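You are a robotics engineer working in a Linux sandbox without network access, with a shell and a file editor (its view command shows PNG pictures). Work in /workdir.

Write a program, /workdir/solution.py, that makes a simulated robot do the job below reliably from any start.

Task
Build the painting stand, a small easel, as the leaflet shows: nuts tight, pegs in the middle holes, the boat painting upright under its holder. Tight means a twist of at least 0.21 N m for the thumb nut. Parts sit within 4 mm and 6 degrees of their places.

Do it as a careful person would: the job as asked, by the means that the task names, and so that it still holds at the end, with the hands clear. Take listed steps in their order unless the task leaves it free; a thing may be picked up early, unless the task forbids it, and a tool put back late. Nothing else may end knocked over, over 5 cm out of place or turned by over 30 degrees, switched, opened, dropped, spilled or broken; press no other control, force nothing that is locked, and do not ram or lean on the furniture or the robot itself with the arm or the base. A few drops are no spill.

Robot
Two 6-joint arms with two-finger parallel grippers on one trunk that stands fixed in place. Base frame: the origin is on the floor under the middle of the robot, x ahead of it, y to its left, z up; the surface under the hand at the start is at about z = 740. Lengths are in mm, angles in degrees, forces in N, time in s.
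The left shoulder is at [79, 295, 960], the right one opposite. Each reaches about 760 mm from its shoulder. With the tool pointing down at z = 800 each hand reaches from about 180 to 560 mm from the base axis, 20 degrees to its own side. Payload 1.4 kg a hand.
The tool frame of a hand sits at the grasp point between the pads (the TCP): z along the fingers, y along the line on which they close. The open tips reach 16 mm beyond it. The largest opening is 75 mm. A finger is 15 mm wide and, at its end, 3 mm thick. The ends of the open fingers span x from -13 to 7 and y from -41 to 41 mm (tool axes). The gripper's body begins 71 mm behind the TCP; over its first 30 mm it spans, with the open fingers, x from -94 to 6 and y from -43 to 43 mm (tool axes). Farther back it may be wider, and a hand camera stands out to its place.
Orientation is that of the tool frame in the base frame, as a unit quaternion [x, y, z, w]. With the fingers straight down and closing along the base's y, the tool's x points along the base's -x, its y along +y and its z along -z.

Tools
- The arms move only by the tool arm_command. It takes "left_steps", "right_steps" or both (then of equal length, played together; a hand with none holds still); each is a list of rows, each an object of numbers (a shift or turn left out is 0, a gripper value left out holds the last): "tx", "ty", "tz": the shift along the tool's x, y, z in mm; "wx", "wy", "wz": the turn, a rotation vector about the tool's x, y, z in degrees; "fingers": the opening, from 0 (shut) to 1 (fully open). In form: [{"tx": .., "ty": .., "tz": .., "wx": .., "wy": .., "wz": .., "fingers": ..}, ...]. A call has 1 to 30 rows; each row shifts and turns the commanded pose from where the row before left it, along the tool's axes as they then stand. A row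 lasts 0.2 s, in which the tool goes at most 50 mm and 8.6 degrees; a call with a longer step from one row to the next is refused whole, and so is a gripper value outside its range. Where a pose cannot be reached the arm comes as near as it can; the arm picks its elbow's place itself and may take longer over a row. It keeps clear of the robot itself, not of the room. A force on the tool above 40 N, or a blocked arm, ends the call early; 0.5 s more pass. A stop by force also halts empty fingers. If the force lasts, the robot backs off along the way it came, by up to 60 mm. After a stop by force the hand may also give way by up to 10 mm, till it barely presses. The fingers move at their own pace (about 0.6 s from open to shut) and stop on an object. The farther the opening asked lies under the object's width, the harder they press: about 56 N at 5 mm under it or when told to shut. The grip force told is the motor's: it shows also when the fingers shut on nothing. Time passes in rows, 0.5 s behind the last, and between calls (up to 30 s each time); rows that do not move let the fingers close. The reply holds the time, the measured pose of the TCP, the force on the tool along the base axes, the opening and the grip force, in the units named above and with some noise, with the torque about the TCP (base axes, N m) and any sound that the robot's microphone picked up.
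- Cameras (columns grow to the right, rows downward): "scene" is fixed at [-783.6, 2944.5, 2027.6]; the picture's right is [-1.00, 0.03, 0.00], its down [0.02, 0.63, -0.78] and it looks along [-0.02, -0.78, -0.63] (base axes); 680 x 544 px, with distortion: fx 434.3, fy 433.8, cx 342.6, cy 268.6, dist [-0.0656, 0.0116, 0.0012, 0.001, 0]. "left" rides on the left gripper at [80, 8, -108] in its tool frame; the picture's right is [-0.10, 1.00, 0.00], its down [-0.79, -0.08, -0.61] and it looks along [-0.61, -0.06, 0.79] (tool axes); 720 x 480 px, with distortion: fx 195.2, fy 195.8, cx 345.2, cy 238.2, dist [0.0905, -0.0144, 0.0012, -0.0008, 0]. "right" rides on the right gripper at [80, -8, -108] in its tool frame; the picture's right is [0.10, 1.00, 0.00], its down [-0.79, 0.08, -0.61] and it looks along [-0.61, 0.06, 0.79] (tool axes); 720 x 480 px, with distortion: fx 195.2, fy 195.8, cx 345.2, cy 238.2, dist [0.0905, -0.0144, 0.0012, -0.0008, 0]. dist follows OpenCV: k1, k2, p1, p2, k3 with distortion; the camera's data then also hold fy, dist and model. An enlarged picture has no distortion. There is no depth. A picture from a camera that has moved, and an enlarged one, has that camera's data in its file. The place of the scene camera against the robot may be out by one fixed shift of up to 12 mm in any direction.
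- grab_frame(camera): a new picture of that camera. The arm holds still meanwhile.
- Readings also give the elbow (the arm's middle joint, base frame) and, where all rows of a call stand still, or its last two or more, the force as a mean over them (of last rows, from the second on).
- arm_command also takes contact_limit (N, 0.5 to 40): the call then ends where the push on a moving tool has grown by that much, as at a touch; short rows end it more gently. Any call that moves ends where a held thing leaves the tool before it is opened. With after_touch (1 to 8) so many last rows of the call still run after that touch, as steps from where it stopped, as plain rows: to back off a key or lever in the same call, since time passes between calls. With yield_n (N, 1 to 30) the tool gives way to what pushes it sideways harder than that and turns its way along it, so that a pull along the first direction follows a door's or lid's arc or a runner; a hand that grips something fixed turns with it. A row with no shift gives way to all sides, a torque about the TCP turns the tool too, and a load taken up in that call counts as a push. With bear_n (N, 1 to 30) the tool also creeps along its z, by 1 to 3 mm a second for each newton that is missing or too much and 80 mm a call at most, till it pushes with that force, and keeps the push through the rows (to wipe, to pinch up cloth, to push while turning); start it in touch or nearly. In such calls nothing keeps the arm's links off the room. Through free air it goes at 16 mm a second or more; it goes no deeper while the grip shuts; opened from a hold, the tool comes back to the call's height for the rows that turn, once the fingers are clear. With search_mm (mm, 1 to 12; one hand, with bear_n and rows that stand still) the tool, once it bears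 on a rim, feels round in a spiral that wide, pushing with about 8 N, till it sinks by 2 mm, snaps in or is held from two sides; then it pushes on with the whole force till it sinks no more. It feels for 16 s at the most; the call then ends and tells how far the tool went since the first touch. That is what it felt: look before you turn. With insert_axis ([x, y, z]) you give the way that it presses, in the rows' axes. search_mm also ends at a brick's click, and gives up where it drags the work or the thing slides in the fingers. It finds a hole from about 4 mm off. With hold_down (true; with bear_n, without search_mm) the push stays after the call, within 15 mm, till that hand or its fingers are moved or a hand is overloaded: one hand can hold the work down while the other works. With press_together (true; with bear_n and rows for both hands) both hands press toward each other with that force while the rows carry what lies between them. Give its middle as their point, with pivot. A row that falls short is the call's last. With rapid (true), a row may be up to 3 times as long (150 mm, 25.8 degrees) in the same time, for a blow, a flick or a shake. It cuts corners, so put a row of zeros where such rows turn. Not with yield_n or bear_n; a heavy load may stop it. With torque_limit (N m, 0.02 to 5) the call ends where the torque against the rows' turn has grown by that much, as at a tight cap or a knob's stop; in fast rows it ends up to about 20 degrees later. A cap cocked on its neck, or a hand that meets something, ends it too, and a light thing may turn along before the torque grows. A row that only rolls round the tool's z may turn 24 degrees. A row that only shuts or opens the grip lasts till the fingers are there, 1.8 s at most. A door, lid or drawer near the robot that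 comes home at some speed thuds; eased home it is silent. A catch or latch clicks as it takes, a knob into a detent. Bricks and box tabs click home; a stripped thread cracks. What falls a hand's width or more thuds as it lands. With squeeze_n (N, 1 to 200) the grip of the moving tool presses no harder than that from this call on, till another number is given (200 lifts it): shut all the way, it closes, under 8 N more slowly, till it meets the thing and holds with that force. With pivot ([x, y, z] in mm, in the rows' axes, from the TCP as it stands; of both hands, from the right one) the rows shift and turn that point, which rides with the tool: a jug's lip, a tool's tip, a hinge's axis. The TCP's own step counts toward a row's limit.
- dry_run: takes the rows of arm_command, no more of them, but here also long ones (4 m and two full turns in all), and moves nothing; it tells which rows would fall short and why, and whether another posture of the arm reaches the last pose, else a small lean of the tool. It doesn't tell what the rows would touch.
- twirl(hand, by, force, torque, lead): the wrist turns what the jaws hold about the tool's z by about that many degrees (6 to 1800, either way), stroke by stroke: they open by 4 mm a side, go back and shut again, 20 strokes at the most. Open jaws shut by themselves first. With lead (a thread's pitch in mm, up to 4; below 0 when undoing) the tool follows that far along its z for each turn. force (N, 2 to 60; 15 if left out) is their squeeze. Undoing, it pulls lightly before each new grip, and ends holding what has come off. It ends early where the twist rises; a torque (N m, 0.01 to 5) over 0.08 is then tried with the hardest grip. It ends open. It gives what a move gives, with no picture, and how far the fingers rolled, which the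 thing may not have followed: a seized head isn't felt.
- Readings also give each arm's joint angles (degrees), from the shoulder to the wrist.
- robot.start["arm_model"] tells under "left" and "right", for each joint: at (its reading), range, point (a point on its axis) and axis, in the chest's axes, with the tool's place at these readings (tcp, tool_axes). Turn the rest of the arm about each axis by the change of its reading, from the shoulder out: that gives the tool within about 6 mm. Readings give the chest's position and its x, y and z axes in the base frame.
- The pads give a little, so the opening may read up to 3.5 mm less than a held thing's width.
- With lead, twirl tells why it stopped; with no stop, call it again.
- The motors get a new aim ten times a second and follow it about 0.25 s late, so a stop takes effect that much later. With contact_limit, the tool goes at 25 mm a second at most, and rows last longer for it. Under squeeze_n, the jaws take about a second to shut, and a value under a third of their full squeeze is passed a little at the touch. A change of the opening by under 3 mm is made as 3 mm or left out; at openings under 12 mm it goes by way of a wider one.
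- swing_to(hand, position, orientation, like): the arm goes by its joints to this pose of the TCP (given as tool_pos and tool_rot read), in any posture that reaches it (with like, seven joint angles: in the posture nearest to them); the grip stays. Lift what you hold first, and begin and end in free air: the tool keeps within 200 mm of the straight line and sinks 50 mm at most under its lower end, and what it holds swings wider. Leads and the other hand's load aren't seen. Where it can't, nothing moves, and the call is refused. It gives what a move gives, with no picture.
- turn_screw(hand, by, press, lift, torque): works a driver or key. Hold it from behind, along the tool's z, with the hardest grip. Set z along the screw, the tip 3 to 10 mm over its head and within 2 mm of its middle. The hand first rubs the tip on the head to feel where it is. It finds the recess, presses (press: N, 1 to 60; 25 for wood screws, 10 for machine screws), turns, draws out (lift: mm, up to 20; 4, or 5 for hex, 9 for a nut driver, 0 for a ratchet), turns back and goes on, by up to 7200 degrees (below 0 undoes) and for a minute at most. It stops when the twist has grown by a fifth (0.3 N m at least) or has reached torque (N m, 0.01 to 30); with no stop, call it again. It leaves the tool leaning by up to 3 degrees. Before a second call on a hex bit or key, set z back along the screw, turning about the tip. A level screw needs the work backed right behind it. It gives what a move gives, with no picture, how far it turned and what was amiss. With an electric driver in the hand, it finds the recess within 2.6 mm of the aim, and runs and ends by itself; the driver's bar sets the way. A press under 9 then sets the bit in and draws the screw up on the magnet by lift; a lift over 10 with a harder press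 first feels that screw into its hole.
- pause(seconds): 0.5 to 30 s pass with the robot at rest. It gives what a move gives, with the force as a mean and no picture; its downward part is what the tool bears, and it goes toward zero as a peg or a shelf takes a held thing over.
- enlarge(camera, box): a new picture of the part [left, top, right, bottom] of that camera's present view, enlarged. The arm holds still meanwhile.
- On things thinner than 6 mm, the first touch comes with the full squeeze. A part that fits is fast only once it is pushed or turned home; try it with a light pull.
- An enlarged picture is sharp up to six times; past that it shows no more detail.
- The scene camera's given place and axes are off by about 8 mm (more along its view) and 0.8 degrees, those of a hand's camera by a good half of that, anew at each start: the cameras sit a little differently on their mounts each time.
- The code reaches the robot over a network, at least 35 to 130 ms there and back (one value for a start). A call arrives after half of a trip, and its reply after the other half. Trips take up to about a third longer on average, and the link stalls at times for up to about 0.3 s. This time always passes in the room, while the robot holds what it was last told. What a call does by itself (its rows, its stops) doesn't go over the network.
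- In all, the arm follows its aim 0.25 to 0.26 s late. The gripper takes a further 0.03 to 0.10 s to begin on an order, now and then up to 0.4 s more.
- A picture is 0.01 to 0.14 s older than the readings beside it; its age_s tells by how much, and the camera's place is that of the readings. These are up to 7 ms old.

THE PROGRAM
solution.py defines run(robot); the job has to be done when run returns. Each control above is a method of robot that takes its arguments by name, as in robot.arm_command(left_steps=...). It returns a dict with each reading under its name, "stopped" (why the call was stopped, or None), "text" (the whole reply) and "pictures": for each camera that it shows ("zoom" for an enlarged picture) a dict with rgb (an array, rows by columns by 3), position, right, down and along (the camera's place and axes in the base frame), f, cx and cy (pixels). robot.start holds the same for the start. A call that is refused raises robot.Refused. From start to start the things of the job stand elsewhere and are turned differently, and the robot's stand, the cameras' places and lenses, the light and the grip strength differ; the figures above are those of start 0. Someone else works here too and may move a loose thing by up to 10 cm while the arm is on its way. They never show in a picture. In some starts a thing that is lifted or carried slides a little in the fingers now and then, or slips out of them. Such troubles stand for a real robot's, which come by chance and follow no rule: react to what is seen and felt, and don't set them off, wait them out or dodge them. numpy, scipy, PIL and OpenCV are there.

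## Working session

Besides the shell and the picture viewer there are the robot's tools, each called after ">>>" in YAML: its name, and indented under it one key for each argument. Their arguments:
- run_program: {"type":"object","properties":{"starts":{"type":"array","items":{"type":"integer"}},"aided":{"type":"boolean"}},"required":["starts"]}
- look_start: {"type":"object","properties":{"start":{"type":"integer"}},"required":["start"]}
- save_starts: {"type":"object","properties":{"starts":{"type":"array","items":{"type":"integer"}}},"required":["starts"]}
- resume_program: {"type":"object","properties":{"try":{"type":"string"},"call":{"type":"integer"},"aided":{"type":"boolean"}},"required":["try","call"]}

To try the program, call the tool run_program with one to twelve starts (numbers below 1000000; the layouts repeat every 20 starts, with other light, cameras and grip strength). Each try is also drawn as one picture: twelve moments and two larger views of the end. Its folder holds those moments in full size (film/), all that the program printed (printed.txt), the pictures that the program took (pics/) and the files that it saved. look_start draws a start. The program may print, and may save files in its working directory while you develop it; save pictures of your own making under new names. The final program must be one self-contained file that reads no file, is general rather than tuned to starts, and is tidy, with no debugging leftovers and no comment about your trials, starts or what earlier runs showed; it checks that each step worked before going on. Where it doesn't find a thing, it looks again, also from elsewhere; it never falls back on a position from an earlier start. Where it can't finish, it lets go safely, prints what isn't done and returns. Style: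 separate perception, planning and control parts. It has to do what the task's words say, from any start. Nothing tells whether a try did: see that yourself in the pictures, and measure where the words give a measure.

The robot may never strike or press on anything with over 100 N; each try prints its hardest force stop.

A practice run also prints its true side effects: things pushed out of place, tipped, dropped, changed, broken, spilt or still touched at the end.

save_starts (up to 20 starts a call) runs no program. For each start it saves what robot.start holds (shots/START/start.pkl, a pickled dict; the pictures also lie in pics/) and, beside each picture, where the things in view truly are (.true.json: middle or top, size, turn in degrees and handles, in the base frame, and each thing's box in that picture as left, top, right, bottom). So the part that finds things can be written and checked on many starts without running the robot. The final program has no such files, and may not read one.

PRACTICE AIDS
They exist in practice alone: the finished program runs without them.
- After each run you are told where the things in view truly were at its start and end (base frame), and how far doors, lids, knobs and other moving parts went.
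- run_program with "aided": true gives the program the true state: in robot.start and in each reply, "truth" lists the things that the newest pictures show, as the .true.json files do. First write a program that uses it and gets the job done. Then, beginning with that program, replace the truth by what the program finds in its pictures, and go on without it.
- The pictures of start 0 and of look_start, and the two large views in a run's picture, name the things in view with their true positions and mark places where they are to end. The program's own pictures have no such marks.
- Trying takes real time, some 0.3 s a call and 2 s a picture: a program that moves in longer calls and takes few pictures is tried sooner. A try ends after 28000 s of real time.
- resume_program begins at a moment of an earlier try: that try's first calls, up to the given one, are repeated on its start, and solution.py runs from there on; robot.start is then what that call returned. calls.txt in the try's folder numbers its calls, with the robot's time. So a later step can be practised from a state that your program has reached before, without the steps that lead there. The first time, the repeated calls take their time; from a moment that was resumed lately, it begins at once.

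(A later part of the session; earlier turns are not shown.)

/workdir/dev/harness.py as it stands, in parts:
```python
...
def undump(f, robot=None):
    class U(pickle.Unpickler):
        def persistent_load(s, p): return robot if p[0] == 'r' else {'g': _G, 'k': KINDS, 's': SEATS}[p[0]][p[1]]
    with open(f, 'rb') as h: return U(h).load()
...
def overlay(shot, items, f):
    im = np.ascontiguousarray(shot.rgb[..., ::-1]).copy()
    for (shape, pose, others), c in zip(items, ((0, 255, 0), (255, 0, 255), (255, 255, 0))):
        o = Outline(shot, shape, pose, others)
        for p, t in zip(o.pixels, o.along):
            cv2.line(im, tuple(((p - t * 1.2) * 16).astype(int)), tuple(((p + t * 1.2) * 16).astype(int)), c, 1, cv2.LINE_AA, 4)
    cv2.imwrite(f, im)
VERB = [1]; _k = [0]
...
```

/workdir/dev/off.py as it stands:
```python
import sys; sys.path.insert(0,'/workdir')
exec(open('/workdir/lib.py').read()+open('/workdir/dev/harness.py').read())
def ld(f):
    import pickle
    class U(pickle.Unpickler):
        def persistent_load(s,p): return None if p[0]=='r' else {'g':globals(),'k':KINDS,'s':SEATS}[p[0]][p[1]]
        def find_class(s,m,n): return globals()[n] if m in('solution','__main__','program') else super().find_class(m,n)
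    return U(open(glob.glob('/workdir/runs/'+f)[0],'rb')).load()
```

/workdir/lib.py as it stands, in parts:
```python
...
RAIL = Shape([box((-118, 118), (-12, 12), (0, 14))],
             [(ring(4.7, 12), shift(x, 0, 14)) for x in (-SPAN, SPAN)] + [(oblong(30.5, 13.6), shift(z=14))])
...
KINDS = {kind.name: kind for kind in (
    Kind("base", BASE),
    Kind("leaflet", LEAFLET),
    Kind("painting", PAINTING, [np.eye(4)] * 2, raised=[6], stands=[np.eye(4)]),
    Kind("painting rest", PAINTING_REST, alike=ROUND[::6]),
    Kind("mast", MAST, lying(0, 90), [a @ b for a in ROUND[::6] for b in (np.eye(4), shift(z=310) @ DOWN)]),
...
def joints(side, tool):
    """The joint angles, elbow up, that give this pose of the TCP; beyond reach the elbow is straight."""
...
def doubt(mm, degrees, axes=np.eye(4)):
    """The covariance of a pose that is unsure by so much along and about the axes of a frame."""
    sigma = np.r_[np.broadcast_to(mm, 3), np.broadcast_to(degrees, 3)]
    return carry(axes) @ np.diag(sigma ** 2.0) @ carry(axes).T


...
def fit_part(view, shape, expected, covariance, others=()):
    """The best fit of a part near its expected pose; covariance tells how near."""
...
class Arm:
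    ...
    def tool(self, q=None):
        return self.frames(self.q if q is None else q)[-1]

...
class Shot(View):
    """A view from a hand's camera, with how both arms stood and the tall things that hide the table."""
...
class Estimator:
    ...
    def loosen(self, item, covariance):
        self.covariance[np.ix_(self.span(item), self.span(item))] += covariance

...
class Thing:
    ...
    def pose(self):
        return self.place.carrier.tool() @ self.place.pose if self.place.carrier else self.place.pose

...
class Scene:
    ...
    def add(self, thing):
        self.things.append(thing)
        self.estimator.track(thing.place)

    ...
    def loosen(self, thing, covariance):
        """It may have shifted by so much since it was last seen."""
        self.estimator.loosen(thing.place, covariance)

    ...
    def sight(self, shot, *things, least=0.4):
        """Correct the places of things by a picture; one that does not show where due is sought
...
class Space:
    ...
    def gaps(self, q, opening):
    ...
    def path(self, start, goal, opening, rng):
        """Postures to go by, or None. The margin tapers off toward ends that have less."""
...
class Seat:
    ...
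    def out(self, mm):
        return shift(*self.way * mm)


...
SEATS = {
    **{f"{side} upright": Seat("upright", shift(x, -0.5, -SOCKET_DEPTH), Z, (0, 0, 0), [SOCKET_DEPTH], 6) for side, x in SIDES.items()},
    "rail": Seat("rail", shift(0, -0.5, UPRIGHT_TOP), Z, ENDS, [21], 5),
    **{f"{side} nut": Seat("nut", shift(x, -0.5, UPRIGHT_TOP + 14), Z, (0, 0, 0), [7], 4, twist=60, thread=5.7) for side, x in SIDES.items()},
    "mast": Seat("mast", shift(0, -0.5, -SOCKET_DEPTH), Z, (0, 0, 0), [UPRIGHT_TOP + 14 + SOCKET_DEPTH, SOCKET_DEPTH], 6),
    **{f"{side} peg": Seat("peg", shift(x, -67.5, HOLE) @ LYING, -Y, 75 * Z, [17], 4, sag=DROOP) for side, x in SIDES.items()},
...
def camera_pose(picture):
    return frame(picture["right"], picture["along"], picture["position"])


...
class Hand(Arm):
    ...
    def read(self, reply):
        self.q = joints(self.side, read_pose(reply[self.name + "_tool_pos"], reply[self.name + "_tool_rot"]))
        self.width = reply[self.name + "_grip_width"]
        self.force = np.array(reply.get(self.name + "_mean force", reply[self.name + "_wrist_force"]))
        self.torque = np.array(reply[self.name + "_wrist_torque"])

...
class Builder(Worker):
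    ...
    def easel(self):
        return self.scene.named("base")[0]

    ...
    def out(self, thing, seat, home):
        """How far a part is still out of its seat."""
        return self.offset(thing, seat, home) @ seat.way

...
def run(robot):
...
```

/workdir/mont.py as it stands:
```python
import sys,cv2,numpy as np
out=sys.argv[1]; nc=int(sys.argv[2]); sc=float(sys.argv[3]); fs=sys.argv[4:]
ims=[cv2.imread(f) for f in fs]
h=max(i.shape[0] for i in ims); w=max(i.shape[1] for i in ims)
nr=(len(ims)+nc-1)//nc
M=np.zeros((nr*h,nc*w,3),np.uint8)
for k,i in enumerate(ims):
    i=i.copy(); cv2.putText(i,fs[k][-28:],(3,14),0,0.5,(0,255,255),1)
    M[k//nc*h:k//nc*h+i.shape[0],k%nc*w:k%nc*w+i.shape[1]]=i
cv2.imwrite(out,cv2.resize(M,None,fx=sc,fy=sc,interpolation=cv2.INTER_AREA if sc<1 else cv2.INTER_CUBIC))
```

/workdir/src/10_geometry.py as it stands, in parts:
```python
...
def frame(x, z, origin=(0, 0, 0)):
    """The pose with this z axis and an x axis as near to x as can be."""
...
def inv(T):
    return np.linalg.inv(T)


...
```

```bash
cd /workdir/runs/046_start71 && awk '/CP rail/{f=1} f' log.txt | cut -c1-190 | grep -v '^    \[' | head -70
```

```text
CP rail call=211 t=330
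[211] take nut left m=5.7 last=True at [ 240. -190.  762.] z=[-1. -4. -9.] w=28.0 skew=0
  s38 l nut 0.84/100 [-0.4  0.5 -0.9 -0.7  0.3  2.5] x2 
  s39 l nut* 0.85/86 [-0.4 -2.6  0.3 -0.5  0.7  0.2] x1 
  width 26.8
  s40 l nut* 0.92/84 [-0.1 -0.1 -0.3  1.  -0.   0.2] x0 
  s41 l base 0.50/602 [ 0.1 -1.8  1.3 -0.4  0.  -0. ] nut* 0.85/86 [ 0.2  0.5  0.5 -0.3 -0.3  0.3] x2 
  s42 l base 0.46/244 [-0.9  3.4 -3.7 -0.4 -0.3 -0.2] nut* 0.92/85 [-0.2 -0.4 -0.4  0.1  0.   0.2] x11 
  s43 l nut* 0.92/84 [-0.1 -0.1 -0.1  0.   0.1  0.3] x0 
  s44 l base 0.49/216 [ 0.6 -2.1  2.1  0.1 -0.3  0. ] nut* 0.91/85 [-0.   0.   0.   0.   0.1  0.2] x2 
  pushed 7.3 
  s45 l base 0.50/670 [-0.7 -0.8  0.6  0.2  0.4  0.1] nut* 0.85/85 [ 0.2  0.6  0.5 -0.6 -0.1  0.3] x5 
   gap 0.5 5.2 5.4 -1
   gap 0.33 8.8 11.9 -5
  s46 l base 0.35/614 [-0.   0.6  2.9 -0.4  0.6  0.3] nut* 0.85/82 [ 0.1  0.5  0.3 -0.9 -0.3  0.1] x5 
  s47 l base 0.47/242 [ 0.6  1.7 -4.8 -0.1 -0.8 -0.6] nut* 0.91/82 [-0.2 -0.5 -0.5 -0.3 -0.1  0.2] x16 
  s48 l nut* 0.89/83 [-0.3 -1.  -0.7 -1.1  0.4  0.2] x0 
  s49 l base 0.57/331 [ 0.6 -0.3  0.4  0.1 -0.1 -0.1] nut* 0.90/77 [-0.  -0.2 -0.1 -0.1  0.2  0.2] x0 
  pushed 6.7 
  s50 l base 0.45/657 [-1.2 -1.7  2.   0.2  0.2  0.1] nut* 0.85/82 [ 0.2  0.7  0.6 -0.8  0.   0.2] x8 
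   gap 0.44 5.1 4.7 -5
   gap 0.34 9.4 11.6 -7
  s51 l base 0.37/627 [ 0.4  0.4  1.1 -0.   0.4  0.1] nut* 0.85/82 [ 0.2  0.5  0.4 -0.9 -0.   0.2] x3 
  s52 l base 0.49/260 [ 0.3  1.9 -3.8 -0.3 -0.6 -0.4] nut* 0.88/82 [-0.2 -0.7 -0.6 -0.2  0.   0.2] x12 
  s53 l nut* 0.89/82 [-0.2 -1.  -0.7 -0.6  0.1  0.2] x0 
  s54 l base 0.54/235 [-0.  -1.1  0.6  0.  -0.1  0.1] nut* 0.89/82 [-0.  -0.2 -0.1 -0.1 -0.   0.2] x0 
  pushed 7.8 
  s55 l base 0.46/658 [-0.8 -1.4  1.9  0.3  0.3  0.1] nut* 0.87/82 [ 0.1  0.4  0.4 -0.5  0.1  0.2] x5 
   gap 0.47 4.7 4.9 2
   gap 0.38 9.3 10.6 1
  s56 l base 0.38/623 [-0.   0.4  2.8 -0.4  0.7  0.2] nut* 0.85/83 [ 0.1  0.6  0.4 -1.1  0.2  0.1] x6 
Trouble: the left hand cannot reach there
[382] put_away
  [383] stopped: stopped in row 24 (left hand): the arm was blocked (hand on something outside); the commanded pose is now the measured one
Trouble: the left hand met something on its way
[384] put_away
  s57 l nut* 0.30/95 [ 0.6 -3.4  1.  -1.3  0.6  0. ] nut* 0.29/95 [ 0.3 -4.7  0.  -2.3  0.9  0.1] x-1 NO
  [389] stopped: stopped in row 8 (left hand): the force on the tool passed its limit at 40 N (the readings are from after the stop); the commanded pose is now the measured one
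  s58 l nut 0.36/94 [-11.4  -6.3   3.2   0.2  -0.3  -1.8] nut 0.82/106 [-9.3  6.9 20.2 -3.6  3.5 -4.6] x88 
  s59 r base 0.03/742 [-0.7  0.5 -1.8 -0.   0.3  1.6] base 0.03/757 [ 8.9 -6.3 -1.3  1.  -0.9  0.2] x-1 NO
[397] search base[363. -10. 861.]
  s60 r base 0.68/519 [-4.2  2.9  7.5 -0.3 -2.5 -0.1] x152 
  s61 r base 0.61/373 [ 1.9 -1.9  5.9 -0.3 -2.  -0.8] x58 
[401] take nut right m=3.2 last=True at [ 443. -300.  759.] z=[ 2. -7. -7.] w=28.0 skew=0
  s62 r nut 0.78/104 [ 2.4 -2.9 -4.3 -0.4 -0.5  1.7] x10 
  s63 r nut* 0.71/80 [ 1.9 -2.8  0.5 -0.6 -1.   0.1] x3 
  width 26.8
  s64 r nut* 0.76/85 [ 0.3 -1.3 -0.3  0.1  0.5 -0. ] x1 
  s65 r base 0.40/191 [ 0.3  0.6  3.1 -0.4 -0.2  0.6] nut* 0.73/62 [ 0.6 -1.2 -0.3 -0.2  0.2 -0. ] x4 
  s66 r base 0.35/255 [ 0.8 -3.   3.  -0.5 -1.6 -0.5] nut* 0.76/63 [ 0.1 -0.4 -0.1 -0.2  0.2  0. ] x14 
  s67 r nut* 0.77/84 [-0.3  0.5  0.1 -0.2  0.3 -0. ] x0 
  s68 r base 0.33/220 [ 2.1 -3.5  0.1 -0.  -0.3 -0.4] base 0.33/221 [ 2.  -3.8  0.1 -0.1 -0.3 -0.5] nut* 0.77/69 [ 0.3 -0.4 -0.1 -0.1  0.1  0.1] x0 NO
  s69 l base 0.45/374 [ 3.9 -0.8  0.4  0.1 -0.8 -0.1] nut* 0.42/25 [-2.7  3.  -0.2  0.6  0.3 -0.2] x4 
  pushed 7.1 
  s70 r base 0.48/222 [ 2.4  2.4  1.8  0.4 -0.6  0.1] nut* 0.74/61 [ 0.6 -0.7 -0.2 -0.1 -0.1 -0. ] x3 
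   gap 0.53 6.7 6.8 -5
   gap 0.47 13.4 12.7 -1
  s71 r base 0.50/170 [ 0.3  2.1  1.4  1.  -0.2 -0.6] nut* 0.76/63 [ 0.1 -0.9 -0.2 -0.2  0.1  0. ] x3 
  s72 r base 0.32/257 [-4.9 -3.3 -2.9 -1.3  1.   0.2] base 0.32/257 [-5.  -3.8 -3.  -1.4  1.1  0.1] nut* 0.76/61 [ 0.  -0.3 -0.1 -0.2  0.1  0. ] x0 NO
  s73 r nut* 0.74/84 [-0.5  1.   0.2 -0.1  0.1 -0.1] x0 
  s74 r base 0.33/231 [-3.5 -4.7 -2.6 -1.   0.8  0.7] base 0.33/231 [-3.6 -4.9 -2.6 -1.1  0.8  0.6] nut* 0.74/70 [ 0.3 -0.2 -0.1  0.1 -0.1  0.1] x0 NO
  s75 l base 0.54/561 [-2.9 -3.8 -2.4 -0.9  0.4  0.9] nut* 0.40/42 [-1.8  3.6 -0.1  0.   0.6 -0.3] x8 
  pushed 7.6 astray
  s76 r base 0.43/171 [ 2.7  3.2  3.2  0.9 -1.1 -0.8] nut* 0.77/60 [ 0.2 -1.7 -0.5 -0.1 -0.3  0. ] x11 
  s77 r base 0.32/246 [-3.1 -0.2 -2.3 -0.3  1.4  0.3] base 0.32/246 [-3.1 -0.2 -2.3 -0.4  1.4  0.3] nut* 0.76/61 [ 0.4 -0.6 -0.2 -0.  -0.3 -0. ] x1 NO
  s78 r nut* 0.77/82 [-0.4  0.2  0.  -0.  -0.2 -0.1] x0 
  s79 r base 0.33/228 [-2.5 -4.8 -2.1 -0.5  1.3  0.4] base 0.33/228 [-2.7 -5.2 -2.2 -0.6  1.3  0.2] nut* 0.77/64 [ 0.3 -0.1 -0.1  0.1 -0.2 -0. ] x0 NO
  s80 l base 0.45/374 [-2.1 -1.7 -2.4 -0.1  0.5  0.3] nut* 0.42/26 [-1.5  2.4 -0.1  0.6  0.2  0. ] x2 
  pushed 7.6 
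  s81 r base 0.53/201 [3.8 1.6 1.2 1.1 0.3 0.1] nut* 0.75/61 [ 0.2 -1.2 -0.2 -0.1 -0.1  0. ] x9 
```

View /workdir/runs/046_start71/film.png

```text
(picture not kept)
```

```bash
cd /workdir && R=runs/046_start71; ls $R/pics | awk -F_ '$1>=230 && $1<=390' | grep png | tr '\n' ' '; sed -n '376,392p' $R/calls.txt | cut -c1-160; awk '/CP rail/{f=1} f' $R/log.txt | cut -c1-100 | grep '^    \[' | head -20
```

```text
237_zoom.png 238_zoom.png 241_zoom.png 244_zoom.png 251_zoom.png 258_zoom.png 261_zoom.png 265_zoom.png 271_zoom.png 282_zoom.png 283_zoom.png 293_zoom.png 294_zoom.png 302_zoom.png 314_zoom.png 323_zoom.png 336_zoom.png 337_zoom.png 349_zoom.png 350_zoom.png 356_zoom.png 368_zoom.png 376_zoom.png 387_zoom.png 388_zoom.png 376 517.7 s arm_command
377 517.8 s enlarge
378 518.9 s arm_command
379 519.7 s arm_command
380 520.5 s arm_command
381 521.3 s arm_command
382 522.3 s arm_command
383 528.4 s arm_command
384 529.4 s arm_command
385 532.0 s arm_command
386 532.1 s enlarge
387 533.9 s arm_command
388 535.3 s arm_command
389 537.4 s arm_command
390 538.4 s arm_command
391 539.6 s arm_command
392 541.6 s arm_command
    [-0.2  0.6  8.9] 0 [2.6 2.9 2.5]
    [0.  0.3 8.5] 2 [1.  0.3 2.5]
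    [ 0.8 -1.5  7.9] 4 [-5.2 -9.4 -4.5]
    [ 0.  -0.3 11.2] 0 [-1.3 -4.  -2.7]
    [ 0.7 -2.5  7.3] 2 [-2.1 -3.1 -3.8]
    [ 0.1 -3.1  7.2] 1 [1.4 1.9 4.2]
    [-0.1 -3.1  6.9] 3 [0.7 2.  3.9]
    [ 0.8 -3.7  7. ] 4 [0.3 1.5 4.9]
    [-0.2  0.1  9.5] 0 [-0.  -0.3 -2.1]
    [ 0.5 -0.1  9. ] 0 [2.3 2.8 4.4]
    [ 1.4 -0.8  8.5] 2 [-1.6 -2.8 -1.4]
    [ 0.6 -0.6  7.9] 4 [0.6 1.5 6.6]
    [-0.2 -0.6  6.9] 0 [-5.  -1.3  1.9]
    [ 1.  -0.9  5.9] 2 [-1.7 -0.2  1.7]
    [ 2.5 -0.9  5.5] 4 [-2.4 -0.9  3.7]
    [0.8 0.2 6.2] 0 [-15.9  -2.7   5.2]
    [-0.   0.2  6. ] 0 [-2.9 -1.   1.6]
    [1.9 0.8 4.2] 2 [13.4  3.9 -4.2]
    [-0.3 -0.2  4.8] 1 [-3.5 -1.4  2.1]
    [2.2 0.2 4.1] 3 [2.8 0.9 0.6]
```

```bash
cd /workdir && R=runs/046_start71; python3 mont.py v/a.png 4 0.52 $R/pics/282_zoom.png $R/pics/283_zoom.png $R/pics/293_zoom.png $R/pics/294_zoom.png $R/pics/302_zoom.png $R/pics/314_zoom.png $R/pics/336_zoom.png $R/pics/337_zoom.png $R/pics/356_zoom.png $R/pics/368_zoom.png $R/pics/376_zoom.png $R/pics/387_zoom.png; ls $R/pics | tail -30 | head -5
```

```text
579_zoom.json
579_zoom.png
588_zoom.json
588_zoom.png
597_zoom.json
```

View /workdir/v/a.png

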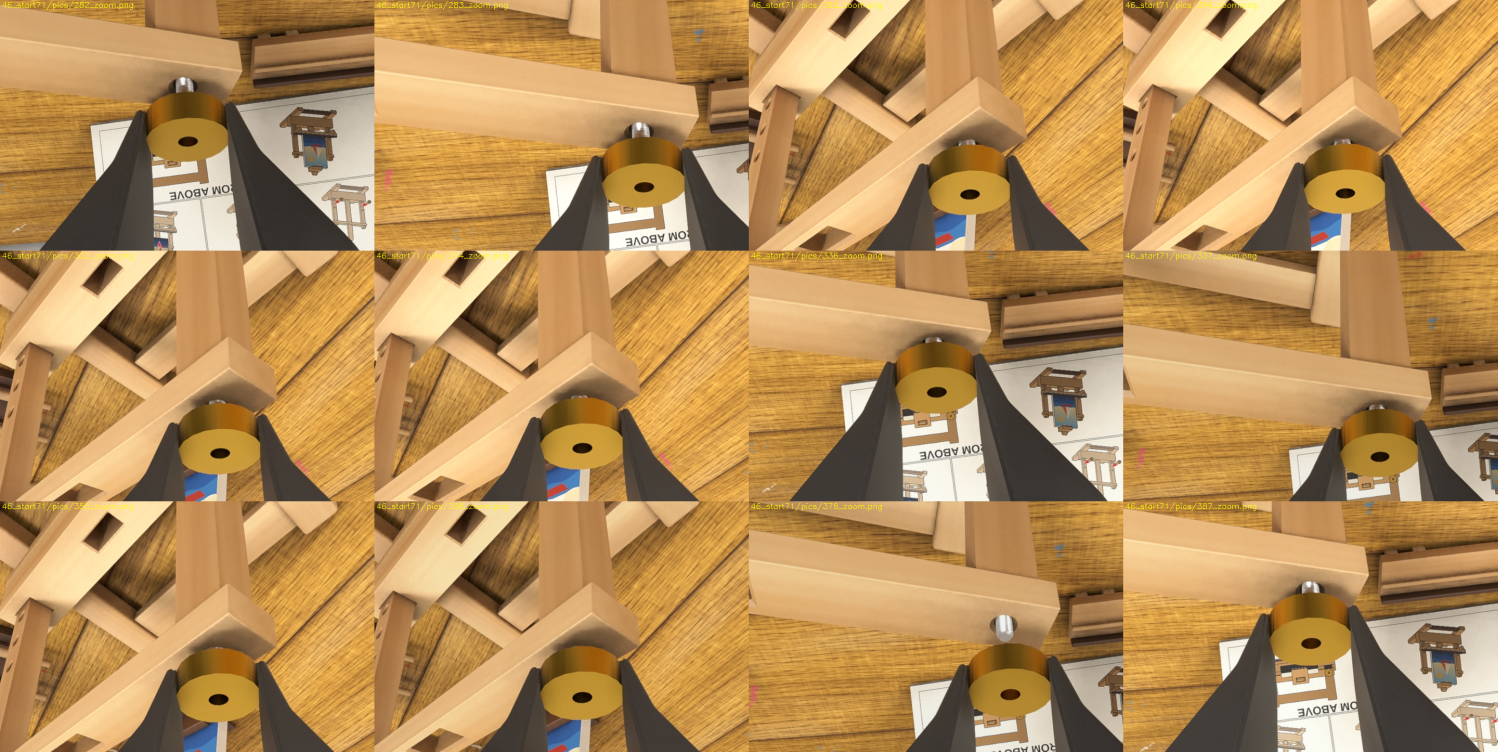

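```bash
cd /workdir && R=runs/046_start71; cat $R/pics/376_zoom.json | head -c 600; echo; grep -n enlarge $R/calls.txt | awk '$1+0>=205 && $1+0<=400 {printf "%s ", $1}'; echo; ls $R/pics | grep png | awk -F_ '$1>=205 && $1<=480 {printf "%s ", $1}'; grep -c enlarge $R/calls.txt; ls $R/pics | grep -c png
```

```text
{"position": [303.5, 69.4, 1093.9], "right": [-0.0561, 0.9939, 0.0953], "down": [0.6301, -0.0388, 0.7755], "along": [0.7745, 0.1035, -0.6241], "f": 873.4, "cx": 500.3, "cy": 410.8, "age_s": 0.132}
205:205 207:207 210:210 216:216 223:223 225:225 229:229 235:235 245:245 246:246 256:256 257:257 264:264 276:276 284:284 297:297 298:298 309:309 310:310 316:316 328:328 335:335 346:346 347:347 360:360 361:361 367:367 377:377 386:386 393:393 397:397 399:399 
206 212 216 217 219 221 237 238 241 244 251 258 261 265 271 282 283 293 294 302 314 323 336 337 349 350 356 368 376 387 388 402 403 409 419 429 436 440 443 445 448 456 460 468 471 116
121
```

```bash
cd /workdir && cat > pic.py <<'EOF'
import sys,glob,os,subprocess
R=glob.glob('runs/'+sys.argv[1])[0]; lo,hi=map(int,sys.argv[2:4])
calls=[int(l.split()[0]) for l in open(R+'/calls.txt') if 'enlarge' in l]
pics=sorted(glob.glob(R+'/pics/*_zoom.png'),key=lambda f:int(os.path.basename(f).split('_')[0]))
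sel=[(c,p) for c,p in zip(calls,pics) if lo<=c<=hi]
print(len(calls),len(pics),[(c,os.path.basename(p)[:-9]) for c,p in sel])
if len(sys.argv)>4: subprocess.run(['python3','mont.py','v/a.png',sys.argv[4],sys.argv[5]]+[p for c,p in sel])
EOF
python3 pic.py 046_start71 256 393 5 0.42
```

```text
116 116 [(256, '293'), (257, '294'), (264, '302'), (276, '314'), (284, '323'), (297, '336'), (298, '337'), (309, '349'), (310, '350'), (316, '356'), (328, '368'), (335, '376'), (346, '387'), (347, '388'), (360, '402'), (361, '403'), (367, '409'), (377, '419'), (386, '429'), (393, '436')]
```

View /workdir/v/a.png

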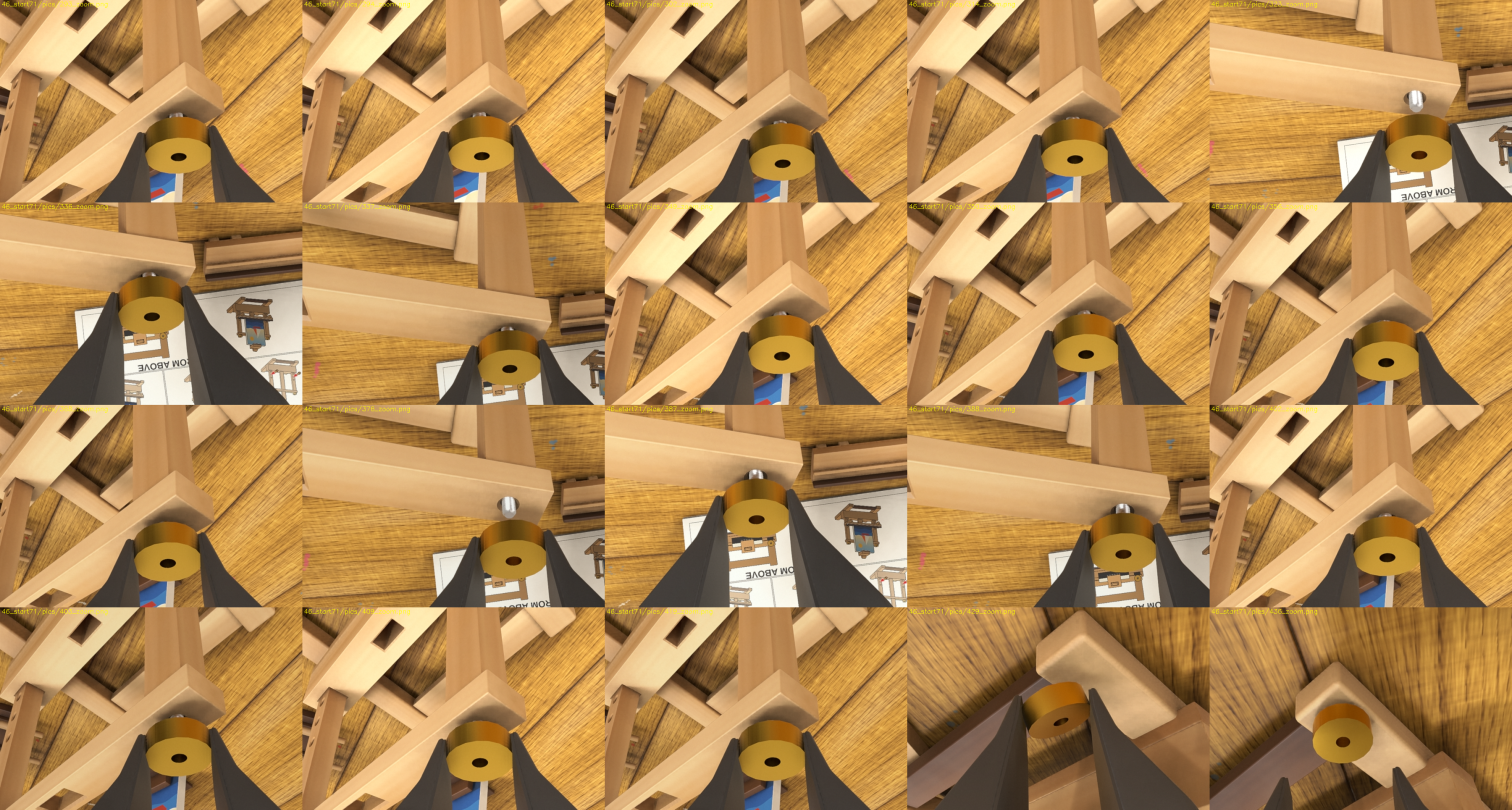

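```bash
cd /workdir && sed -n '/^class Solid/,$p' src/10_geometry.py | head -120
```

```text
class Solid:
    """A convex body of one colour, given by its corners."""

    def __init__(self, corners, tone="wood"):
        self.corners = np.asarray(corners, float)
        self.tone = tone
        planes = []
        for plane in ConvexHull(self.corners).equations:
            if not any(np.abs(plane - other).max() < 1e-4 for other in planes):
                planes.append(plane)
        self.planes = np.array(planes)
        on = np.abs(self.corners @ self.planes[:, :3].T + self.planes[:, 3]) < 1e-3
        self.edges = []
        for i, j in itertools.combinations(range(len(planes)), 2):
            ends = self.corners[on[:, i] & on[:, j]]
            if len(ends) == 2:
                self.edges.append([ends[0], ends[1], planes[i][:3], planes[j][:3]])


def box(xs, ys, zs, tone="wood", at=np.eye(4)):
    return Solid(apply(at, list(itertools.product(xs, ys, zs))), tone)


def ring(radius, sides=16):
    angles = np.arange(sides) * 2 * np.pi / sides
    return np.c_[np.cos(angles), np.sin(angles), np.zeros(sides)] * radius


def rod(radius, zs, tone="wood", sides=16):
    return Solid(np.vstack([ring(radius, sides) + z * Z for z in zs]), tone)


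def oblong(width, depth):
    return np.array([[-1, -1, 0], [1, -1, 0], [1, 1, 0], [-1, 1, 0]]) * [width / 2, depth / 2, 0]


class Shape:
    """A part: solids, and openings given as (outline, pose of the face with z outward)."""

    def __init__(self, solids, openings=()):
        self.solids, self.openings = solids, list(openings)
        edges = [edge for solid in solids for edge in solid.edges]
        self.first_opening = len(edges)
        for outline, face in openings:
            loop = apply(face, outline)
            edges += [[a, b, face[:3, 2], face[:3, 2]] for a, b in zip(loop, np.roll(loop, -1, 0))]
        self.edges = np.array(edges)
        self.planes = np.vstack([solid.planes for solid in solids])
        self.first_planes = np.cumsum([0] + [len(solid.planes) for solid in solids[:-1]])
        self.corners = np.vstack([solid.corners for solid in solids])
        self.size = np.ptp(self.corners, axis=0)
        self.middle = self.corners.min(0) + self.size / 2
        along = np.vstack([np.linspace(a, b, int(np.linalg.norm(b - a) / 12) + 2) for a, b, _, _ in edges])
        self.skin = along[np.unique(np.round(along / 6), axis=0, return_index=True)[1]]
        inner = self.middle + np.array(list(itertools.product(*(np.arange(-(h // 50), h // 50 + 1) * 25 for h in self.size))))
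        self.points = np.vstack([along[np.unique(np.round(along / 11), axis=0, return_index=True)[1]],
                                 inner[self.distance(inner) < 0]])

    def distance(self, points, reach=100.0):
        """About how far these points lie outside (negative: inside); rough beyond reach."""
        distance = np.linalg.norm(np.maximum(np.abs(points - self.middle) - self.size / 2, 0), axis=-1)
        near = distance < reach
        beyond = points[near] @ self.planes[:, :3].T + self.planes[:, 3]
        beyond = np.maximum.reduceat(beyond, self.first_planes, axis=1).min(1)
        distance[near] = np.where(distance[near] > 0, np.maximum(beyond, distance[near]), beyond)
        return distance

    def cast(self, eye, rays):
        """Where rays from the eye first meet the shape: (share of the ray, solid, normal)."""
        slope = rays @ self.planes[:, :3].T
        slope[np.abs(slope) < 1e-9] = 1e-9
        cross = -(self.planes[:, :3] @ eye + self.planes[:, 3]) / slope
        entries = np.where(slope < 0, cross, -np.inf)
        enter = np.maximum.reduceat(entries, self.first_planes, axis=1)
        leave = np.minimum.reduceat(np.where(slope > 0, cross, np.inf), self.first_planes, axis=1)
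        enter[(enter > leave) | (enter < 0)] = np.inf
        share = enter.min(1)
        face = (entries == share[:, None]).argmax(1)
        return share, enter.argmin(1), self.planes[face, :3]

    def joined(self, other, pose):
        """This shape with another one fitted to it; openings that are filled drop out."""
        solids = self.solids + [Solid(apply(pose, solid.corners), solid.tone) for solid in other.solids]
        openings = self.openings + [(outline, pose @ face) for outline, face in other.openings]
        whole = Shape(solids)
        return Shape(solids, [(outline, face) for outline, face in openings
                              if whole.distance(apply(face, [(0, 0, 2)]))[0] > 0])
```

```bash
cd /workdir/dev && cat > q2.py <<'EOF'
exec(open('off.py').read())
import json,re
from PIL import Image
VERB[0]=0
def shot_of(w,hand,p,width):
    d=json.load(open(p[:-3]+'json')); d['rgb']=np.array(Image.open(p).convert('RGB'))
    hand.q=joints(hand.side,camera_pose(d)@inv(hand.seat)); hand.width=width
    return Shot(d,hand,(hand,hand.other))
for R in sorted(glob.glob('/workdir/runs/'+sys.argv[1])):
    if not os.path.exists(R+'/log.txt'): continue
    calls=[int(l.split()[0]) for l in open(R+'/calls.txt') if 'enlarge' in l]
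    pics=sorted(glob.glob(R+'/pics/*_zoom.png'),key=lambda f:int(os.path.basename(f).split('_')[0]))
    cps={}
    for f in glob.glob(R+'/cp_*'):
        w,n,name=undump(f); cps[name]=(w,n)
    L=open(R+'/log.txt').read().split('\n')
    for prev,side in (('rail','left'),('left nut','right')):
        if prev not in cps: continue
        w,n=cps[prev]; seat=SEATS[side+' nut']; i=next(i for i,l in enumerate(L) if l.startswith('CP '+prev))
        k=sum(c<=n for c in calls); gaps=[]; nut=None
        for l in L[i+1:]:
            if l.startswith('CP') or 'search' in l or 'put_away' in l: break
            m=re.match(r'  s\d+ (.) ',l)
            if m:
                hand=w.hands[m[1]=='r']
                if 'base' in l and 'nut*' in l and not gaps and (nut is None or nut.place.carrier is hand):
                    shot=shot_of(w,hand,pics[k],27)
                    if nut is None:
                        nut=Thing(KINDS['nut'],inv(hand.tool())@w.easel.pose@seat.out(16)@seat.pose,doubt(5,3)); nut.place.carrier=hand; w.scene.add(nut); holder=hand
                    w.scene.loosen(w.easel,doubt(1.8,.4)); w.scene.sight(shot,w.easel,nut)
                k+=1
            if l.startswith('   gap') and nut:
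                shot=shot_of(w,holder,pics[k],27); k+=1; t=time.time()
                stud=frame(X,seat.way,seat.tips[0]); rail=SEATS['rail'].pose
                fit=fit_part(shot,RAIL,w.easel.pose@rail,doubt((1.5,1.5,4),1.5,inv(rail)@stud),shot.robot+[(nut.shape,nut.pose)])
                g=(inv(fit.pose@inv(rail)@stud)@nut.pose)[:3,3]
                overlay(shot,[(RAIL,fit.pose,shot.robot+[(nut.shape,nut.pose)])],f'/workdir/v/g{R[-2:]}{side[0]}{k}.jpg')
                gaps.append((l.split()[2:4],fit.found,fit.count,g,k))
                if len(gaps)==2:
                    (a,fa,ca,ga,_),(b,fb,cb,gb,kk)=gaps; gaps=[]
                    print(R[14:],side[0],kk,'old %.1f hand %.1f'%(float(b[0])-float(a[0]),float(b[1])-float(a[1])),'new %.2f/%d %.2f'%(fa,ca,fb),ga,gb-ga)
EOF
OMP_NUM_THREADS=1 python3 q2.py '04[56]_*' 2>&1 | tail -60
```

```text
045_start62 l 62 old 0.1 hand 1.3 new 0.39/216 0.41 [-0.6 -0.9  6.5] [-0.6 -0.4  0.2]
045_start62 r 74 old 0.1 hand 3.3 new 0.50/188 0.50 [ 0.5 -0.7  7.9] [ 1.2 -0.3 -0.3]
045_start66 l 68 old 9.4 hand 9.7 new 0.41/160 0.40 [-0.1  0.4  5.7] [-1.  -1.7 10. ]
045_start66 l 75 old 5.0 hand 5.6 new 0.38/159 0.40 [-0.7  0.9  6.1] [-0.1 -1.5  5.2]
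045_start66 l 86 old 6.4 hand 6.4 new 0.40/160 0.40 [-0.3  1.9  6.1] [-0.7 -1.9  6.5]
045_start66 l 97 old 10.5 hand 10.4 new 0.41/157 0.41 [-0.8  2.1  5.9] [ 0.3 -4.3 10.5]
045_start66 l 108 old 5.6 hand 5.4 new 0.33/166 0.37 [-0.7  3.4  6.6] [-0.7 -3.2  5.2]
045_start66 l 119 old 5.3 hand 5.5 new 0.35/165 0.36 [0.4 4.2 6.4] [-0.4 -4.   5.6]
045_start66 l 126 old 4.2 hand 4.6 new 0.35/166 0.37 [-0.5  2.8  6.5] [-0.8 -2.3  4.6]
045_start66 l 133 old 6.5 hand 6.5 new 0.34/167 0.37 [0.3 2.4 6.8] [-1.6 -1.8  6.3]
045_start66 r 158 old 0.2 hand 3.0 new 0.54/169 0.55 [ 0.6 -1.8  7.6] [ 1.   0.4 -0. ]
045_start68 l 62 old 1.9 hand 6.6 new 0.41/260 0.39 [-0.6  0.2  6.5] [-1.1 -1.1  0.2]
045_start68 r 74 old 0.0 hand 3.7 new 0.41/191 0.42 [-0.9 -0.5  6.2] [ 1.5 -0.1  0.5]
046_start68 l 88 old 0.6 hand 1.1 new 0.42/260 0.43 [-0.4 -0.4  6.3] [-1.  -0.9  0.1]
046_start71 l 59 old 3.6 hand 6.5 new 0.50/225 0.51 [-1.  -0.9  6.7] [-0.7 -0.4  0. ]
046_start71 l 66 old 4.3 hand 6.9 new 0.51/218 0.53 [-0.5 -1.2  6.7] [-1.2 -0.3 -0.3]
046_start71 l 73 old 4.6 hand 5.7 new 0.51/217 0.54 [-1.1 -1.5  7.2] [-1.  -0.5 -0.1]
046_start72 l 124 old 3.4 hand 6.5 new 0.42/261 0.43 [-1.3 -0.4  6.6] [-0.2  0.2 -0.5]
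046_start72 l 131 old 3.6 hand 6.4 new 0.44/252 0.44 [-1.2 -1.6  6.8] [-0.4  0.3 -0.4]
046_start72 l 138 old 1.8 hand 4.0 new 0.44/252 0.45 [-1.1 -1.7  6.7] [-0.2  0.3 -0.3]
046_start72 r 150 old -0.1 hand 4.0 new 0.44/182 0.44 [ 0.  -1.6  7.2] [1.1 0.  0.3]
046_start75 l 96 old 0.8 hand 5.6 new 0.52/149 0.51 [-0.4 -0.4  5.8] [-0.6 -0.2 -0.1]
046_start75 r 111 old 0.7 hand 3.5 new 0.68/99 0.68 [ 1.8 -0.9  5.2] [-0.  -0.1 -0.1]
046_start76 l 70 old 5.8 hand 8.2 new 0.52/222 0.52 [-1.4 -0.6  6.8] [-0.8 -0.6  0.2]
046_start76 l 77 old 3.4 hand 5.4 new 0.53/207 0.51 [-1.1 -1.7  7.2] [-0.5 -0.1 -0.2]
046_start76 l 84 old 4.8 hand 7.0 new 0.53/202 0.53 [-0.7 -1.9  7.2] [-1.1 -0.2 -0. ]
046_start76 l 91 old 3.3 hand 5.1 new 0.52/204 0.54 [-1.7 -2.   7.5] [-0.4 -0.2 -0.1]
046_start76 l 98 old 3.1 hand 6.1 new 0.53/203 0.53 [-1.8 -2.3  7.7] [-0.3 -0.1 -0.2]
046_start76 r 142 old 1.5 hand 4.6 new 0.77/112 0.76 [-0.8 -0.5  6.3] [ 1.3 -0.2  0.6]
046_start78 l 72 old -0.4 hand -0.8 new 0.51/125 0.57 [-0.3  0.5  5.4] [ 2.2 -1.8  1.3]
046_start78 r 93 old 0.2 hand 2.0 new 0.58/150 0.60 [ 0.5 -0.7  6.7] [-0.  -0.5 -0.1]
```

```bash
cd /workdir/runs && grep -B7 -A3 'cannot reach' 046_start68/log.txt 046_start78/log.txt -h | cut -c1-150; echo; echo ==72; awk '/CP right upright/{f=1} /CP rail/{f=0} f' 046_start72/log.txt | grep -v '^    \[' | grep -v '^  s\|colours' | cut -c1-130 | head -60
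```

```text
CP left nut call=487 t=839
[487] take nut right m=6.7 last=True at [ 472. -355.  763.] z=[  1.   2. -10.] w=28.0 skew=0
  s77 r nut 0.73/99 [ 0.  -0.8 -0.8  1.2 -0.3 -0. ] x3 
  s78 r nut* 0.86/85 [ 0.7  2.3 -0.8  1.2 -0.2 -0.2] x1 
  width 26.2
  s79 r nut* 0.85/86 [ 0.2  0.8 -1.3  3.9 -1.2 -0.2] x2 
  s80 r base 0.46/726 [ 2.3  0.2 -0.   0.1 -0.   0.1] nut* 0.85/86 [ 0.1 -0.   0.   0.1 -0.2 -0.2] x1 
Trouble: the right hand cannot reach there
[510] put_away
  s81 r nut* 0.89/86 [ 0.1  0.3 -0.1  0.6 -0.5 -0.2] x0 
  s82 r nut 0.81/107 [-1.1 -2.7  0.3  1.1 -0.4 -1.1] x4 
--
  colours 0.66
  s81 l mast* 0.80/80 [ 0.4 -1.2  1.4 -0.5 -0.2 -0.2] x0 
  width 29.3
  s82 l mast* 0.83/81 [ 0.1  6.   0.4  2.5 -0.  -0.1] x2 
  s83 l base 0.00/0 [-0. -0. -0.  0.  0. -0.] mast* 0.81/81 [ 0.1  0.3  0.6  0.1  0.  -0.1] x0 NO
  s84 r base 0.46/745 [-1.2 -1.1 -0.6  0.   0.1  0.5] mast* 0.42/125 [-3.9  0.4 -5.3 -0.4  0.2  0.2] x9 
  s85 r base 0.42/400 [ 2.   1.3  1.5 -0.2 -0.5  0.1] mast* 0.64/73 [-1.2  2.8 -1.6  0.4 -0.3  0.3] x16 
Trouble: the left hand cannot reach there
[767] put_away
  s86 l mast* 0.85/81 [ 0.2  0.7  1.5  1.4  0.2 -0.1] x1 
  s87 l mast 0.90/115 [-0.9 -1.1 -1.5  0.1  0.  -0. ] x0 

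==72
CP right upright call=139 t=216
[139] drag rail[448. 270. 747.]
[154] search rail[388. 269. 747.]
[158] drag rail[387. 270. 747.]
[172] search rail[417. 320. 747.]
[176] drag rail[417. 321. 747.]
[189] search rail[387. 268. 747.]
[193] drag rail[387. 269. 747.]
[206] search rail[403. 326. 747.]
[210] drag rail[405. 325. 747.]
[223] search rail[390. 267. 747.]
[227] drag rail[390. 270. 747.]
[240] search rail[360. 322. 746.]
Trouble: no grasp brings the rail to its place
[249] drag rail[360. 319. 747.]
[263] search rail[389. 266. 747.]
[267] drag rail[391. 269. 747.]
[280] search rail[361. 320. 747.]
[284] drag rail[362. 319. 747.]
[297] search rail[392. 266. 747.]
[301] drag rail[392. 267. 747.]
[315] search rail[362. 318. 747.]
[319] drag rail[361. 317. 747.]
[332] search rail[391. 264. 747.]
[336] drag rail[392. 264. 747.]
[349] search rail[377. 322. 747.]
Trouble: no grasp brings the rail to its place
[359] drag rail[376. 325. 747.]
[373] search rail[392. 263. 747.]
[377] drag rail[392. 268. 747.]
[392] search rail[362. 316. 747.]
[396] drag rail[362. 317. 747.]
[409] search rail[393. 264. 747.]
[413] drag rail[395. 264. 747.]
[427] search rail[364. 315. 746.]
[431] drag rail[365. 318. 747.]
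[444] search rail[395. 263. 747.]
[448] drag rail[398. 265. 747.]
[461] search rail[368. 316. 747.]
Trouble: no grasp brings the rail to its place
[470] drag rail[367. 314. 747.]
[484] search rail[397. 261. 747.]
[488] drag rail[397. 263. 747.]
[501] search rail[367. 314. 747.]
[505] drag rail[366. 313. 747.]
[518] search rail[396. 260. 747.]
[522] drag rail[396. 260. 747.]
[537] search rail[365. 311. 747.]
[541] take rail right m=6.3 last=True at [356. 261. 759.] z=[ 1.  6. -8.] w=24.0 skew=0
  width 23.2
  pushed 0.3 
result rail [-0.4 -0.2 -0.3] [-0.  -0.  -0.2]
```

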